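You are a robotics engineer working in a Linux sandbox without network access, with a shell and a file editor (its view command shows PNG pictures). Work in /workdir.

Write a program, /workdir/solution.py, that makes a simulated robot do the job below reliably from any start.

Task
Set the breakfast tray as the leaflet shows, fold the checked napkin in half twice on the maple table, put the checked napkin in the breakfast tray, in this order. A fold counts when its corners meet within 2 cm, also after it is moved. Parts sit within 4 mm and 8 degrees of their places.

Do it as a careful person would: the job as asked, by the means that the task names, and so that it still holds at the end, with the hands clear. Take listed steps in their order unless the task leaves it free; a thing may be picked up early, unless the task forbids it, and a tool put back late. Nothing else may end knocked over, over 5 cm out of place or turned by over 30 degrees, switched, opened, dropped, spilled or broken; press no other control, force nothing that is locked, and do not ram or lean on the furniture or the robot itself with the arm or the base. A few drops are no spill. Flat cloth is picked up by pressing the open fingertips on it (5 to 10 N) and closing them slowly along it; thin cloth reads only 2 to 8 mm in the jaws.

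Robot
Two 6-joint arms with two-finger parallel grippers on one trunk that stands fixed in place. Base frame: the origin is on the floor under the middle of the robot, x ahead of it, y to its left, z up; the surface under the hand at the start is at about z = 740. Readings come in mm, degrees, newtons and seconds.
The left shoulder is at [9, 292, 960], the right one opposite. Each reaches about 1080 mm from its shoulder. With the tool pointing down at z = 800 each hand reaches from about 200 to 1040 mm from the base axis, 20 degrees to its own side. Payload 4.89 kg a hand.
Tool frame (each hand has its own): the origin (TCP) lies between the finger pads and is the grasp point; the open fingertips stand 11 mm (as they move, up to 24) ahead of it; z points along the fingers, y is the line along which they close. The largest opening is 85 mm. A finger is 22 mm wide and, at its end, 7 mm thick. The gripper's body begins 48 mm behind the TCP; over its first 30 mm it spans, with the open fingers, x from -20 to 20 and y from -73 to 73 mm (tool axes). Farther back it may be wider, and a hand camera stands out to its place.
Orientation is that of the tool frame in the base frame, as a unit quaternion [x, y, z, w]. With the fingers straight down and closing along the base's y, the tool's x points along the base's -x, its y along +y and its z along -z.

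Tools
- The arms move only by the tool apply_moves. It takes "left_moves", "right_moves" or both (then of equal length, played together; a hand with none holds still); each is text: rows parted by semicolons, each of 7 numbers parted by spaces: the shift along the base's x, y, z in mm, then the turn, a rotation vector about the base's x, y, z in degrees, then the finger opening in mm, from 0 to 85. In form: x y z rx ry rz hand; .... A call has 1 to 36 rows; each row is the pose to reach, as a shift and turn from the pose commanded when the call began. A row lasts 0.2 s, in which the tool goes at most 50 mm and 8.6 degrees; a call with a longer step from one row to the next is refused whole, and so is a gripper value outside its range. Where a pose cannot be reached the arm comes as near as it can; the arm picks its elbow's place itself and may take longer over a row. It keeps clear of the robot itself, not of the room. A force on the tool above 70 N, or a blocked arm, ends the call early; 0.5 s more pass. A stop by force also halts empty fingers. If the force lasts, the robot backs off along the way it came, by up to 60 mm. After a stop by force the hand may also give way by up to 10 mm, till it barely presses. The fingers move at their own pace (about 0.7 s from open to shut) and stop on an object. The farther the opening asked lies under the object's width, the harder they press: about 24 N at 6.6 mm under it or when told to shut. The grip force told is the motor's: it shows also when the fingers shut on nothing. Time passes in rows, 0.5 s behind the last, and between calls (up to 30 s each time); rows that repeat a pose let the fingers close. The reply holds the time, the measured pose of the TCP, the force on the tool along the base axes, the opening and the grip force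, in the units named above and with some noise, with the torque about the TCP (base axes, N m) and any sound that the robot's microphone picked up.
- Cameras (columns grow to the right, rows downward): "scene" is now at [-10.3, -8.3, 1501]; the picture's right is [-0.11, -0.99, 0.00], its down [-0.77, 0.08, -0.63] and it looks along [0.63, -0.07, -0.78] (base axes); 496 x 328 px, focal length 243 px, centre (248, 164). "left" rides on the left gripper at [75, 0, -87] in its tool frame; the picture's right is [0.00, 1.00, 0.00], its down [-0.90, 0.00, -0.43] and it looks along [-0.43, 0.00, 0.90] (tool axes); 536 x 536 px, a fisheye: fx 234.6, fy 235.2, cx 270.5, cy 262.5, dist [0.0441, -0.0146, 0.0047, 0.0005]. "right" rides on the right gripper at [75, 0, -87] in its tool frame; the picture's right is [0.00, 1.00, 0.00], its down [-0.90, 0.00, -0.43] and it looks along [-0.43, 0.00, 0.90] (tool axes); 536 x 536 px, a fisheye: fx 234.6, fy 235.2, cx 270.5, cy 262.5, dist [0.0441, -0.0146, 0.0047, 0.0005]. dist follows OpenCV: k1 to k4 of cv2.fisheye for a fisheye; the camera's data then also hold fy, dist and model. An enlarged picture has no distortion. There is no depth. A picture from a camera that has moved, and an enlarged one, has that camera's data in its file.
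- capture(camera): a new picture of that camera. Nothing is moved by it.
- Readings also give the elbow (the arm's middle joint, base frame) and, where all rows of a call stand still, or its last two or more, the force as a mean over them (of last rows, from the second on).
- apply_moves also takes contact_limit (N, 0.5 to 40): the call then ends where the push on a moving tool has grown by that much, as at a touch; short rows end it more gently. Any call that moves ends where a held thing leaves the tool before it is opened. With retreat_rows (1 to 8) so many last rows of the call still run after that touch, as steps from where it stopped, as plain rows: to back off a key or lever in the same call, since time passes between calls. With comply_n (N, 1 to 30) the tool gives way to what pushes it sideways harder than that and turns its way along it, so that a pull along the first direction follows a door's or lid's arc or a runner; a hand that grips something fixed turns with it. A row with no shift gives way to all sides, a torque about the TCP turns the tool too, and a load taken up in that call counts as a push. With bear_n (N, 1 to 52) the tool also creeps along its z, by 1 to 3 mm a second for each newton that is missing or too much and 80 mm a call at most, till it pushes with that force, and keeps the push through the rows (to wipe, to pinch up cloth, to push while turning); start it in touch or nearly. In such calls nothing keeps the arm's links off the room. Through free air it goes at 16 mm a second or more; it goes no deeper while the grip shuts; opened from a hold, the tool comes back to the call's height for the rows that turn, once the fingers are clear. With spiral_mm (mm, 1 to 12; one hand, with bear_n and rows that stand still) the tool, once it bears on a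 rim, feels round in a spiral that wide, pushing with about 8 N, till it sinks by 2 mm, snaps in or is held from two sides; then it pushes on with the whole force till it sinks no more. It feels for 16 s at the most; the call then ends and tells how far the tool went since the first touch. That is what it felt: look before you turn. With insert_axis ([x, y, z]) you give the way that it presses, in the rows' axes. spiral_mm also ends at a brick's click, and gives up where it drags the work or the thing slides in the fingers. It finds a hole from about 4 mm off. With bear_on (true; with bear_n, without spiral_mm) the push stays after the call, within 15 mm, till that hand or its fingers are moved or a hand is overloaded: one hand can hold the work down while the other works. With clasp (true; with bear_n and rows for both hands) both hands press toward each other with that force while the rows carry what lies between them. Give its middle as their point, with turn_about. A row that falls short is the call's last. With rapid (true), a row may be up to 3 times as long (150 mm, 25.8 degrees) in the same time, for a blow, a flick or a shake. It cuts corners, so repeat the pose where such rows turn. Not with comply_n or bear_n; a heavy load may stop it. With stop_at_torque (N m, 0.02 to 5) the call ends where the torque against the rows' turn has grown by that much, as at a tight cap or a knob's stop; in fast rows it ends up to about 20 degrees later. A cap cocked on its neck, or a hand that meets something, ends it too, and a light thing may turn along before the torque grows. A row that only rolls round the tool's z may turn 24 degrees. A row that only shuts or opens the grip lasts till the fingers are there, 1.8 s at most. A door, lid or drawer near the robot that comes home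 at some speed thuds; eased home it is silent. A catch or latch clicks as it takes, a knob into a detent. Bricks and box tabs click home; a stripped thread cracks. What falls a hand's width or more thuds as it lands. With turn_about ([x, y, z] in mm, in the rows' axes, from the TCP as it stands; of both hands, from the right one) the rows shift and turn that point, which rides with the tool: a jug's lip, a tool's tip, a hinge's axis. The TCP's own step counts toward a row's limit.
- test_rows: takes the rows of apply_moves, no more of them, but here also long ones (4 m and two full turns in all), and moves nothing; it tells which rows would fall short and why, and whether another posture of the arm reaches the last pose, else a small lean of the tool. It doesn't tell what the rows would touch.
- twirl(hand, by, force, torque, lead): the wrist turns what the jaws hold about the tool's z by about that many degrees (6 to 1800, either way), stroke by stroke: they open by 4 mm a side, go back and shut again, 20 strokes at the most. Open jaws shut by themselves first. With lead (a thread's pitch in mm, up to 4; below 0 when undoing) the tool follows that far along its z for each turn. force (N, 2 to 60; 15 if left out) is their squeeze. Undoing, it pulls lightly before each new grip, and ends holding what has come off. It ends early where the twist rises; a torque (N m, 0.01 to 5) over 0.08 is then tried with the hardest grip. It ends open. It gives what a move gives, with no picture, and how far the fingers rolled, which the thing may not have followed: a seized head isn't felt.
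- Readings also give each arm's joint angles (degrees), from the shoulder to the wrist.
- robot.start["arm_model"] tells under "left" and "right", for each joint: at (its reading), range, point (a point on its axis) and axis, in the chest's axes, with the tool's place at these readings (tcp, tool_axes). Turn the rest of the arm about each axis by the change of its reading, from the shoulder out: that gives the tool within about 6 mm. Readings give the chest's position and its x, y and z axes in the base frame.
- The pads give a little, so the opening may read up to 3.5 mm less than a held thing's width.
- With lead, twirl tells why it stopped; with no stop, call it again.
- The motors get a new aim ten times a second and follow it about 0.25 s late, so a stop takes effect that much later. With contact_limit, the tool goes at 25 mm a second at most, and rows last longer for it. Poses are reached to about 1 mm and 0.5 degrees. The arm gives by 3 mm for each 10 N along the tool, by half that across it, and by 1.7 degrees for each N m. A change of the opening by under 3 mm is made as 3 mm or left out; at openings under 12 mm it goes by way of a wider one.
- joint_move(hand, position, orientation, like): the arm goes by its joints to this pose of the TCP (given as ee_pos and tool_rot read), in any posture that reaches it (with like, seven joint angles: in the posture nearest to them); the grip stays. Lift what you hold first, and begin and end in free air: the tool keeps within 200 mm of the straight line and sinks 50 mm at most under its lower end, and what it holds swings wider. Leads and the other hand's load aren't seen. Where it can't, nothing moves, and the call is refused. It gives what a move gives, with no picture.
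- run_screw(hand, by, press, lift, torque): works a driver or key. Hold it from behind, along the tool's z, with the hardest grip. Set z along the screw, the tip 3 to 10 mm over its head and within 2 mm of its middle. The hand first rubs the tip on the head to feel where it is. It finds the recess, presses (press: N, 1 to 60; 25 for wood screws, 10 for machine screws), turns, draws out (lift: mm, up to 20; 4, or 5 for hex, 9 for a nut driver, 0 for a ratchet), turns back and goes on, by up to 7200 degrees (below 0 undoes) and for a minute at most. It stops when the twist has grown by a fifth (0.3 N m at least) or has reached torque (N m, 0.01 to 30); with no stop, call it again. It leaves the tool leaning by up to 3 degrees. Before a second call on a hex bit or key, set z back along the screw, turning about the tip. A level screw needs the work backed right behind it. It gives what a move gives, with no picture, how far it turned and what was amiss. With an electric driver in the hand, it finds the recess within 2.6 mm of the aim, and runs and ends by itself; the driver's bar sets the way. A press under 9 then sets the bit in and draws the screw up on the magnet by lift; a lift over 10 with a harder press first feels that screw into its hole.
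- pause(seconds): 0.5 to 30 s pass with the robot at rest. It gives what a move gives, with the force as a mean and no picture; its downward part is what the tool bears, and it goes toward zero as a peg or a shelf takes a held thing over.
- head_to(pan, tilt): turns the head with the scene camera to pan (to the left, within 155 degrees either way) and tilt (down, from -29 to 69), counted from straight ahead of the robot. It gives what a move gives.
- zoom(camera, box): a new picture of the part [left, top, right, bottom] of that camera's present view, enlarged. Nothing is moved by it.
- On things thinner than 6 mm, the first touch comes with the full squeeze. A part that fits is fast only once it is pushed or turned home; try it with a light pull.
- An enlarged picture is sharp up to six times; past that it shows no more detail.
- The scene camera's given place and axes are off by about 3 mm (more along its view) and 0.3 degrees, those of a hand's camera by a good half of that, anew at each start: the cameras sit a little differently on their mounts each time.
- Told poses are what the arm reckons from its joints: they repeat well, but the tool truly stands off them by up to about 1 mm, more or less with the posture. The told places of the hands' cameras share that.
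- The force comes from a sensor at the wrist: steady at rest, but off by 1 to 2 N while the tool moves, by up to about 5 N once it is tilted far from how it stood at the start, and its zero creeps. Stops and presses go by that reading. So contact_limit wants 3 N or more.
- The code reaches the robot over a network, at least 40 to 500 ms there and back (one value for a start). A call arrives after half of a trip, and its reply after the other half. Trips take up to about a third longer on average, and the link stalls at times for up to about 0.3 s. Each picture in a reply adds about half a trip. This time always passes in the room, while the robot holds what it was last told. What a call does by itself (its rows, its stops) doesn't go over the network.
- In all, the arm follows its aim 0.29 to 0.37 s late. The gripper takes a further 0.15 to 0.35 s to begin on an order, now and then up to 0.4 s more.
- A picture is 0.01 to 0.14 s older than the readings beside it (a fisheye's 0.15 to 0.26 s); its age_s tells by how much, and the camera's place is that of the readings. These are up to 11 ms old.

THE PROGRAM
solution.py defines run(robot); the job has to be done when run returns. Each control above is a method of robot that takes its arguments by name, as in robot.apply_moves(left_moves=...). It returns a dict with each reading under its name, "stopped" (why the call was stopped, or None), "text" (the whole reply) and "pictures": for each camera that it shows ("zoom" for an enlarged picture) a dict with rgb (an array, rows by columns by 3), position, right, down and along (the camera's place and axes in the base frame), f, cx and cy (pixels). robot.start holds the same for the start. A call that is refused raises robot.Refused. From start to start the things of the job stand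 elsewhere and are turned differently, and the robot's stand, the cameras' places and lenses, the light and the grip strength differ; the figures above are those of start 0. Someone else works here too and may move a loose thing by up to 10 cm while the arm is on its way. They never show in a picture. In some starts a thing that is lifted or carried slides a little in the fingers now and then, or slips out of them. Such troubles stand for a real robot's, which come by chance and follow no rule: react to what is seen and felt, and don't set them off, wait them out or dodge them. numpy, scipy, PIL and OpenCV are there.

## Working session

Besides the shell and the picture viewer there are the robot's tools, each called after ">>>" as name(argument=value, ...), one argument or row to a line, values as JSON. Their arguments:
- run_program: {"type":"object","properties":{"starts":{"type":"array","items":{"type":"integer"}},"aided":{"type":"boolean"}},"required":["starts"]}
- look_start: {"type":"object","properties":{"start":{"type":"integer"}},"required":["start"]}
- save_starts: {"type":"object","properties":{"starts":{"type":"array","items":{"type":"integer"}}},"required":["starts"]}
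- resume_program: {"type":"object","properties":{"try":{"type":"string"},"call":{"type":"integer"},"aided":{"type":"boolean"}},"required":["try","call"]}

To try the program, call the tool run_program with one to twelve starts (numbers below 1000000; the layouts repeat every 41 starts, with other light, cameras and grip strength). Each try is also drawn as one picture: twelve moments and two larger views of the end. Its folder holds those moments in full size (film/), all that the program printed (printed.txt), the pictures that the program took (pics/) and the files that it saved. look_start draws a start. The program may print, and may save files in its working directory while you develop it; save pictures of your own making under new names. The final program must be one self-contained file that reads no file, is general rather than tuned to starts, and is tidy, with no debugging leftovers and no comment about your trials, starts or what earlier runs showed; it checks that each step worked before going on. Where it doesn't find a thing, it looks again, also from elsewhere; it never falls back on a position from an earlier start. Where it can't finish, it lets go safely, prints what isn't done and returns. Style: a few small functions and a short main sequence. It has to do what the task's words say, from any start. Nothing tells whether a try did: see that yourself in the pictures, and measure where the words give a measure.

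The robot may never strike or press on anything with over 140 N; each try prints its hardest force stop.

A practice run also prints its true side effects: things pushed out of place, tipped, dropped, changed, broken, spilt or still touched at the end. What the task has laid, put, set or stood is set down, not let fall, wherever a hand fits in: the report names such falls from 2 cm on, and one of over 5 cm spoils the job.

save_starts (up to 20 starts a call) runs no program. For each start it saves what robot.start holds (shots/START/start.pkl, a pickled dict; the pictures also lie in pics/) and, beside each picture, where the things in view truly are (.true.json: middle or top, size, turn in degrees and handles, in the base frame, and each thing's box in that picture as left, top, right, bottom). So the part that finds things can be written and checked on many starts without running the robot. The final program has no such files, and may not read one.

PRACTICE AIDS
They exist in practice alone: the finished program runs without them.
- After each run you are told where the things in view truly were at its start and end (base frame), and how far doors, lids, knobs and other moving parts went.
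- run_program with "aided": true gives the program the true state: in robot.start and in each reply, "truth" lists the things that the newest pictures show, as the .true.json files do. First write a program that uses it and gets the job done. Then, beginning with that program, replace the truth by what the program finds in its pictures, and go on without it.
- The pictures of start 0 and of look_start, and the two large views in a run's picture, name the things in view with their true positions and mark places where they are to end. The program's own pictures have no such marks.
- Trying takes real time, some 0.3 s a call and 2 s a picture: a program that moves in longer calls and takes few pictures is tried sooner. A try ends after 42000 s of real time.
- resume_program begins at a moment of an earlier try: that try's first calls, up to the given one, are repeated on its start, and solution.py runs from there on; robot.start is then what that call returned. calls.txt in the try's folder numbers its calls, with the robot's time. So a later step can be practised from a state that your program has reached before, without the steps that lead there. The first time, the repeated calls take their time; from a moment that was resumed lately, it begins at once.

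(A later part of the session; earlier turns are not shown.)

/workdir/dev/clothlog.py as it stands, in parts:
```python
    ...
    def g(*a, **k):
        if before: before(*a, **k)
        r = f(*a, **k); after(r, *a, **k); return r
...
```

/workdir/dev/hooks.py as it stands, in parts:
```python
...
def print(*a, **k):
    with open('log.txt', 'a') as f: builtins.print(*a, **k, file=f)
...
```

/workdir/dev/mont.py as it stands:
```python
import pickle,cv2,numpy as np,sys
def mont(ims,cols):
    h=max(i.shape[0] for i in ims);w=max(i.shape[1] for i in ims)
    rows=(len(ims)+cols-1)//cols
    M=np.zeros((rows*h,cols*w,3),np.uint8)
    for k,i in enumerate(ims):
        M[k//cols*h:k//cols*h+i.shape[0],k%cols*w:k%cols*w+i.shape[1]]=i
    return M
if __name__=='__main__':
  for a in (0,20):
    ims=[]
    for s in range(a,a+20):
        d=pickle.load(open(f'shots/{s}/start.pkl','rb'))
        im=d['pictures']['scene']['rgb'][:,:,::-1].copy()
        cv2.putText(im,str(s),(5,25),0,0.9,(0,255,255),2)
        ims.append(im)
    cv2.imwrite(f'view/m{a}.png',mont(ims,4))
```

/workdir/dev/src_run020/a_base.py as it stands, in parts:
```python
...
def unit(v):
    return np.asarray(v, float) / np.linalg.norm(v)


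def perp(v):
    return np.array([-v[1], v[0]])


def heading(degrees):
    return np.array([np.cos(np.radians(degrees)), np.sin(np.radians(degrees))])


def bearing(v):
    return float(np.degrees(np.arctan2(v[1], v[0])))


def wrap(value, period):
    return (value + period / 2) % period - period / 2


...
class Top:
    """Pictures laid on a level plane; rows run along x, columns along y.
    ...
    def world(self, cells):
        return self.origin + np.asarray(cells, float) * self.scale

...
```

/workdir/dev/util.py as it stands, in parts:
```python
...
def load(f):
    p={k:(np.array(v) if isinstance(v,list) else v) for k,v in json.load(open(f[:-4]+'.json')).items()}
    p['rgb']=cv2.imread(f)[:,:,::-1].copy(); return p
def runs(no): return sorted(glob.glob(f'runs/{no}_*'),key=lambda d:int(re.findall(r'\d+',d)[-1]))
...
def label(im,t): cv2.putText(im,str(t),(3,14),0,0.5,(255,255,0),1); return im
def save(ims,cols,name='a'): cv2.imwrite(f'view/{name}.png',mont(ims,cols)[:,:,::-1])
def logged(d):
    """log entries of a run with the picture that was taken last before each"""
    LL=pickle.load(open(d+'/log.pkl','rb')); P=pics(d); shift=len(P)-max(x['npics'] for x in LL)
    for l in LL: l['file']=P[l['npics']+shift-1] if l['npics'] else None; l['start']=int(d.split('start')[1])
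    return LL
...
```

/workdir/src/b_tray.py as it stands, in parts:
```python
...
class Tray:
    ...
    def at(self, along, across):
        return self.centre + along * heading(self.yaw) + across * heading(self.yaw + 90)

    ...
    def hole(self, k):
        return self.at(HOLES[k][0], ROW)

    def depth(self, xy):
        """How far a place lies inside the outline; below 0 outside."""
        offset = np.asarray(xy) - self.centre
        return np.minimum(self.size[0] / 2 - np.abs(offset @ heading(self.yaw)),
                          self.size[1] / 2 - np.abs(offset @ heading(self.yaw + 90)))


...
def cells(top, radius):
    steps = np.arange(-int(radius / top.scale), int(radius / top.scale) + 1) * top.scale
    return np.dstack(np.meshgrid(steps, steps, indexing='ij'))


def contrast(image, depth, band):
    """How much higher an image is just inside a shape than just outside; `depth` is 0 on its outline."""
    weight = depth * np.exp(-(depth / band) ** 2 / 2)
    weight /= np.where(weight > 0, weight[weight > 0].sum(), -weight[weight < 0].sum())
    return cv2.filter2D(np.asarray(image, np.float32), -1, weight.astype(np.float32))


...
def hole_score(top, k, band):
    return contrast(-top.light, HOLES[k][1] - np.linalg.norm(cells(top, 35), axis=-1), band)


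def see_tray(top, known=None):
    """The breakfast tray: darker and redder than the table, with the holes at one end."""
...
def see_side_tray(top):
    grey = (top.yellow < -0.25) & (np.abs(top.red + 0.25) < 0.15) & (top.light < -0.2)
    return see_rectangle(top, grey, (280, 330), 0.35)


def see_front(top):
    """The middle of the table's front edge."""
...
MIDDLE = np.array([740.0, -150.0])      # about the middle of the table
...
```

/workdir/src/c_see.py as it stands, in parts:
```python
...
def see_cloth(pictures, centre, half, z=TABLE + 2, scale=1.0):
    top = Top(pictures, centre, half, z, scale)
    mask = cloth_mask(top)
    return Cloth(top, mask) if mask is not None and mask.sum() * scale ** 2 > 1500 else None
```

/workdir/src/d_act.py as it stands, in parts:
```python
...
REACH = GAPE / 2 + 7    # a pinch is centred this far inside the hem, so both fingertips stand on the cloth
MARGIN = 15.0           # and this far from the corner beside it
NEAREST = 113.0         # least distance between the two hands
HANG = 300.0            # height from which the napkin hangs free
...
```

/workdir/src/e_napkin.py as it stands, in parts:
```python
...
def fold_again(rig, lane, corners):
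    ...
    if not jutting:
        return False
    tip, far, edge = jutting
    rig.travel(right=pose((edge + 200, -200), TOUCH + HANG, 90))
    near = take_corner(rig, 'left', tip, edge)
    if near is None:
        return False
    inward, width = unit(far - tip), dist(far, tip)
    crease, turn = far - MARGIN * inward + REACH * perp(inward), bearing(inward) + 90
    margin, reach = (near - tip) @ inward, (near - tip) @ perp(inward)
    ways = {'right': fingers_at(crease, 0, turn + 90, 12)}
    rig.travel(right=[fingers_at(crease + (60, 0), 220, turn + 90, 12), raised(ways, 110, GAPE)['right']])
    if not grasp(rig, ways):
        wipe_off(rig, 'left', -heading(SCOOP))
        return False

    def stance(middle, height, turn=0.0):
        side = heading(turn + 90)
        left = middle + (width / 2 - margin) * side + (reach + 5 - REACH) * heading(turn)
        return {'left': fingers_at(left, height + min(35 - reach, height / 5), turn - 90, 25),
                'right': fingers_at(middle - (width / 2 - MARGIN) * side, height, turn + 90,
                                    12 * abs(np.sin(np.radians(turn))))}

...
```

View /workdir/view/a.png

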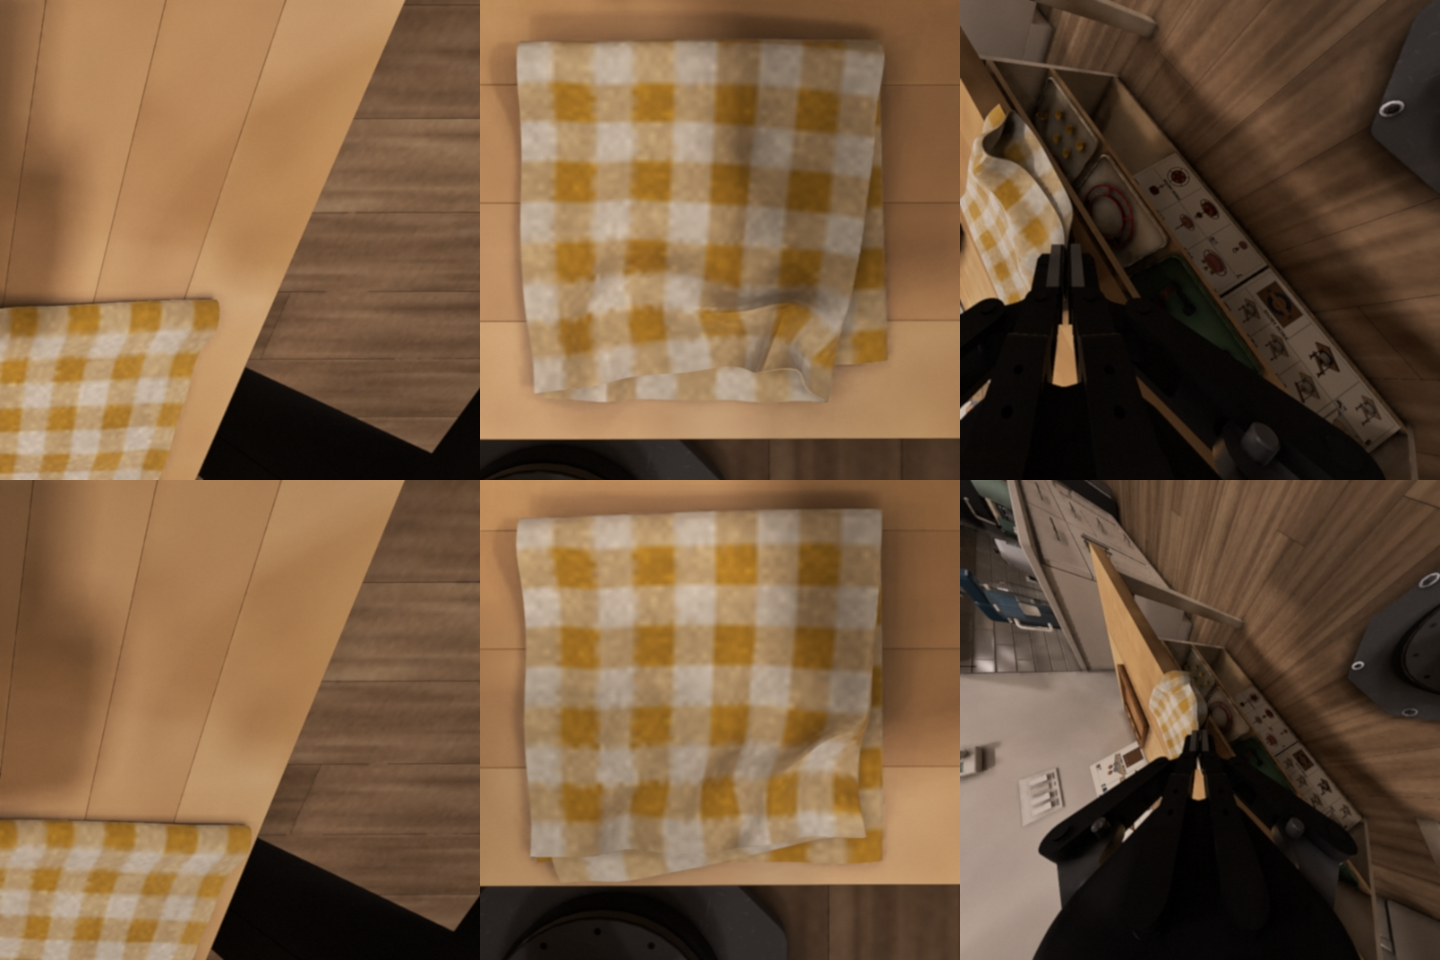

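```bash
cd /workdir; python - <<'E'
s=open('src/e_napkin.py').read()
s=s.replace("crease, turn = far - MARGIN * inward + REACH * perp(inward), bearing(inward) + 90","crease, turn = far - SPINE * inward + REACH * perp(inward), bearing(inward) + 90")
s=s.replace("(reach + 5 - REACH)","(reach + 11 - REACH)").replace("(width / 2 - MARGIN) * side","(width / 2 - SPINE) * side")
open('src/e_napkin.py','w').write(s)
s=open('src/d_act.py').read()
s=s.replace("NEAREST = 113.0 ","SPINE = 7.0             # or this far from a crease, so the fingers take the crease itself\nNEAREST = 113.0 ")
open('src/d_act.py','w').write(s)
E
cat > dev/t_sv.py <<'E'
import sys,time; sys.path.insert(0,'dev')
from util import *
for f in ('a_base','b_tray','c_see'): exec(open(f'src/{f}.py').read())
ims=[]
for d in runs('009')[:12]:
    L=logged(d); P=[load(l['file']) for l in L if l['tag']=='survey']; T=L[0]['truth']; get=lambda n,key='centre':[t for t in T if t['name']==n and key in t]
    top=Top(P,(740,-150),700,755,3.0); b=get('breakfast tray')[0]; tr=see_tray(top)
    im=top.rgb.astype(np.uint8).copy(); px=lambda q: tuple(int(v) for v in ((np.asarray(q[:2])-top.origin)/top.scale)[::-1])
    for t,c in ((Tray(np.array(b['centre'][:2]),b['yaw']),(255,0,0)),(tr,(0,255,0))):
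        if t: cv2.polylines(im,[np.array([px(t.at(a*125,e*165)) for a,e in((1,1),(1,-1),(-1,-1),(-1,1))])],True,c,1); cv2.circle(im,px(t.hole(0)),3,c,1)
    ims.append(label(im[::-1,::-1][60:400].copy(),L[0]['start']))
save(ims,3)
E
python dev/t_sv.py
```

```text
(no output)
```

View /workdir/view/a.png

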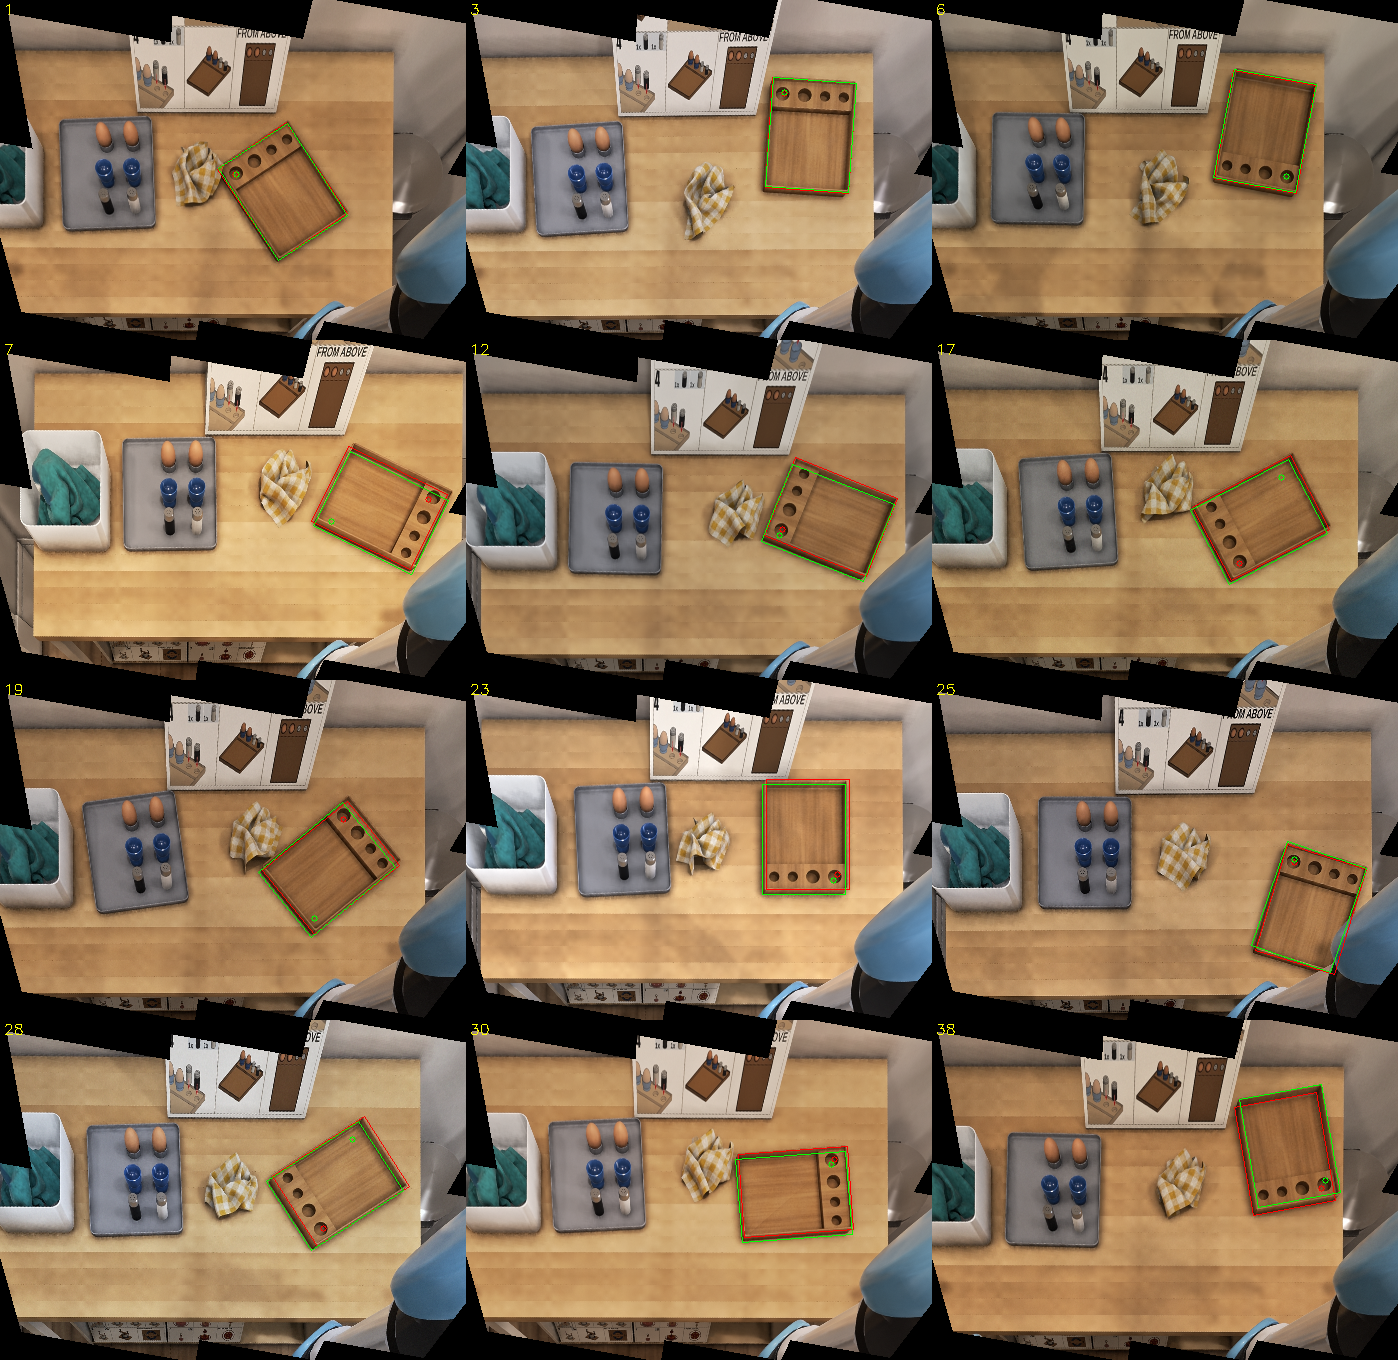

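```bash
cd /workdir; cat > dev/t_sv2.py <<'E'
import sys,time; sys.path.insert(0,'dev')
from util import *
for f in ('a_base','b_tray','c_see'): exec(open(f'src/{f}.py').read())
np.set_printoptions(suppress=True,linewidth=200,precision=2)
prof=[]
for d in runs('009')[:12]:
    L=logged(d); P=[load(l['file']) for l in L if l['tag']=='survey']; T=L[0]['truth']; get=lambda n,key='centre':[t for t in T if t['name']==n and key in t]
    b=get('breakfast tray')[0]; t=Tray(np.array(b['centre'][:2]),b['yaw']); top=Top(P,t.centre,260,758,1.0)
    for k,(a,e) in enumerate(((1,0),(0,1),(-1,0),(0,-1))):
        ds=np.arange(-21,22,3); s=np.linspace(-90,90,20)
        pts=np.array([[t.at(a*(125+x)+abs(e)*u,e*(165+x)+abs(a)*u) for u in s] for x in ds])
        n=a*heading(t.yaw)+e*heading(t.yaw+90); facing=n@unit(top.eye[:2]-t.centre)
        prof.append((facing,np.median(top.at(top.light,pts),1),np.median(top.at(top.red,pts),1)))
print(ds)
for lo,hi in ((-1,-.5),(-.5,.5),(.5,1)):
    S=[p for p in prof if lo<=p[0]<=hi]; print(lo,hi,len(S)); print(np.median([p[1] for p in S],0)); print(np.median([p[2] for p in S],0))
E
python dev/t_sv2.py
```

```text
[-21 -18 -15 -12  -9  -6  -3   0   3   6   9  12  15  18  21]
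-1 -0.5 17
[-0.43 -0.49 -0.54 -0.58 -0.59 -0.53 -0.39 -0.26 -0.13 -0.09 -0.06 -0.05 -0.02 -0.02 -0.02]
[0.11 0.1  0.09 0.1  0.11 0.12 0.08 0.04 0.02 0.01 0.01 0.01 0.01 0.   0.  ]
-0.5 0.5 14
[-0.37 -0.37 -0.46 -0.51 -0.54 -0.5  -0.32 -0.44 -0.42 -0.36 -0.3  -0.18 -0.12 -0.09 -0.05]
[ 0.09  0.08  0.08  0.09  0.09  0.08  0.09  0.08  0.04  0.02  0.02  0.01 -0.   -0.01 -0.01]
0.5 1 17
[-0.2  -0.23 -0.22 -0.25 -0.29 -0.39 -0.34 -0.39 -0.49 -0.64 -0.68 -0.55 -0.36 -0.23 -0.15]
[ 0.09  0.08  0.08  0.08  0.08  0.1   0.08  0.11  0.14  0.13  0.09  0.04  0.01  0.01 -0.01]
```

```bash
cd /workdir; python - <<'E'
import re
s=open('src/b_tray.py').read()
def func(name,new):
    global s
    m=re.search(r'^def '+name+r'\(.*?(?=^\n\n(?:def |@|class |# --|[A-Z]+ =)|\Z)',s,re.S|re.M); assert m,name
    s=s[:m.start()]+new.strip('\n')+'\n'+s[m.end():]
func('see_rectangle','''
def see_rectangle(top, image, size, least):
    """The tray of a size inside whose outline an image is higher than outside."""
    grid = cells(top, np.hypot(*size) / 2 + 30)

    def fit(yaw):
        score = contrast(image * top.seen, Tray(0, yaw, size).depth(grid) + 6, 8)
        return score.max(), yaw, np.unravel_index(score.argmax(), score.shape)

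    rough = max(map(fit, range(0, 180, 4)))[1]
    score, yaw, cell = max(map(fit, np.arange(rough - 3, rough + 3.1, 0.5)))
    SC.append(round(float(score), 2))
    return Tray(top.world(cell), yaw, size) if score > least else None
''')
func('see_tray','''
def see_tray(top, known=None):
    """The breakfast tray: darker and redder than the table. Its holes tell which way round it is."""
    brown = np.clip(np.minimum(top.red * 14, -top.light * 3), 0, 1) * (top.yellow > -0.15)
    tray = see_rectangle(top, brown, (250, 330), 0.25)
    if tray is None or known:
        return tray and Tray(tray.centre, known.yaw + wrap(tray.yaw - known.yaw, 180))
    scores, shifts = [hole_score(top, k, 3) for k in range(4)], cells(top, 21).reshape(-1, 2)

    def fit(yaw):
        score = np.min([top.at(scores[k], Tray(tray.centre + shifts, yaw).hole(k)) for k in range(4)], 0)
        return score.max(), yaw, score.argmax()

    _, yaw, k = max(fit(tray.yaw + half + turn) for half in (0, -180) for turn in range(-3, 4))
    SC.append(round(float(_), 2))
    return Tray(tray.centre + shifts[k], yaw)
''')
open('src/b_tray.py','w').write(s)
E
cat > dev/t_sv3.py <<'E'
import sys,time; sys.path.insert(0,'dev')
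from util import *
for f in ('a_base','b_tray','c_see'): exec(open(f'src/{f}.py').read())
np.set_printoptions(suppress=True,linewidth=200,precision=0)
for d in runs('009')[:12]:
    SC=[]; L=logged(d); P=[load(l['file']) for l in L if l['tag']=='survey']; T=L[0]['truth']; get=lambda n,key='centre':[t for t in T if t['name']==n and key in t]
    t0=time.process_time(); b=get('breakfast tray')[0]; t=Tray(np.array(b['centre'][:2]),b['yaw']); top=Top(P,MIDDLE,700,750,3.0)
    a=see_tray(top); k=see_tray(top,t); sd=see_side_tray(top); g=get('grey side tray'); fr=see_front(Top(P,MIDDLE,700,740,3.0)); c=see_cloth(P,MIDDLE,700,scale=2.0)
    l=[l for l in L if l['tag']=='done_scene'][0]; e=see_tray(Top([load(l['file'])],t.centre,300,750,3.0),t)
    err=lambda a,t=t:(a.centre-t.centre,round(float(wrap(a.yaw-t.yaw,360)),1)) if a else None
    print(L[0]['start'],*err(a),'| rough',*err(k),'| filled',err(e),'| side',sd and g and (sd.centre-g[0]['centre'][:2],round(float(wrap(sd.yaw-g[0]['yaw'],180)))),'front',fr-get('maple table','top')[0]['top'][:2]+(400,0),'cloth',c and c.centre-get('checked napkin')[0]['centre'][:2],SC,round(time.process_time()-t0,1))
E
python dev/t_sv3.py | sed 's/array//g'
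```

```text
1 [ 4. -5.] -0.5 | rough [ 4. -5.] -0.5 | filled (([ 3., -3.]), 0.0) | side [] front [ -8. -16.] cloth [8. 2.] [0.83, 0.44, 0.83, 0.85, 0.72] 4.4
3 [ 4. -1.] 0.5 | rough [-2. -1.] -0.5 | filled (([-6.,  0.]), -0.5) | side [] front [-10.  -8.] cloth [-2. -2.] [0.66, 0.49, 0.66, 0.74, 0.51] 4.4
6 [ 3. -3.] 0.0 | rough [ 0. -6.] -1.0 | filled (([ 0., -6.]), -1.0) | side [] front [-10. -10.] cloth [-0. -5.] [0.75, 0.53, 0.75, 0.81, 0.64] 3.1
7 [  9. -19.] 0.0 | rough [  0. -13.] -1.0 | filled (([  0., -12.]), -1.5) | side [] front [-12. -20.] cloth [  7. -14.] [0.62, 0.51, 0.62, 0.84, 0.62] 2.7
12 [ 0. -1.] 0.0 | rough [-3.  2.] 0.0 | filled (([-3.,  0.]), 0.0) | side [] front [-10.  -4.] cloth [ 7. -0.] [0.76, 0.48, 0.76, 0.82, 0.66] 2.5
17 [ 7. -6.] -0.5 | rough [ 4. -3.] -0.5 | filled (([ 6., -6.]), -0.5) | side [] front [ -8. -15.] cloth [22. -5.] [0.74, 0.5, 0.74, 0.86, 0.71] 2.6
19 [15. -6.] 0.5 | rough [12.  0.] 0.5 | filled (([9., 3.]), 0.0) | side [] front [ -4. -12.] cloth [29. -2.] [0.74, 0.47, 0.74, 0.88, 0.68] 2.6
23 [-1.  3.] -0.5 | rough [-7.  6.] 0.5 | filled (([-6.,  6.]), 0.5) | side [] front [-18.   2.] cloth [16.  4.] [0.64, 0.52, 0.64, 0.78, 0.68] 3.4
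25 [ 5. -3.] 0.0 | rough [ 2. -3.] 1.0 | filled (([0., 0.]), 1.5) | side [] front [-14.  -7.] cloth [8. 7.] [0.67, 0.49, 0.67, 0.82, 0.55] 3.9
28 [-1.  3.] -0.5 | rough [-4.  6.] -0.5 | filled (([-3.,  9.]), 0.0) | side [] front [-12.   3.] cloth [11.  5.] [0.81, 0.51, 0.81, 0.81, 0.73] 3.1
30 [0. 0.] 1.5 | rough [-3.  3.] 0.5 | filled (([0., 3.]), 0.5) | side [] front [-12.  -3.] cloth [6. 4.] [0.78, 0.48, 0.78, 0.77, 0.68] 2.9
38 [ 18. -14.] -0.5 | rough [ 15. -11.] -0.5 | filled (([ 18., -12.]), -0.5) | side [] front [  2. -20.] cloth [26. -5.] [0.67, 0.5, 0.67, 0.9, 0.57] 2.9
```

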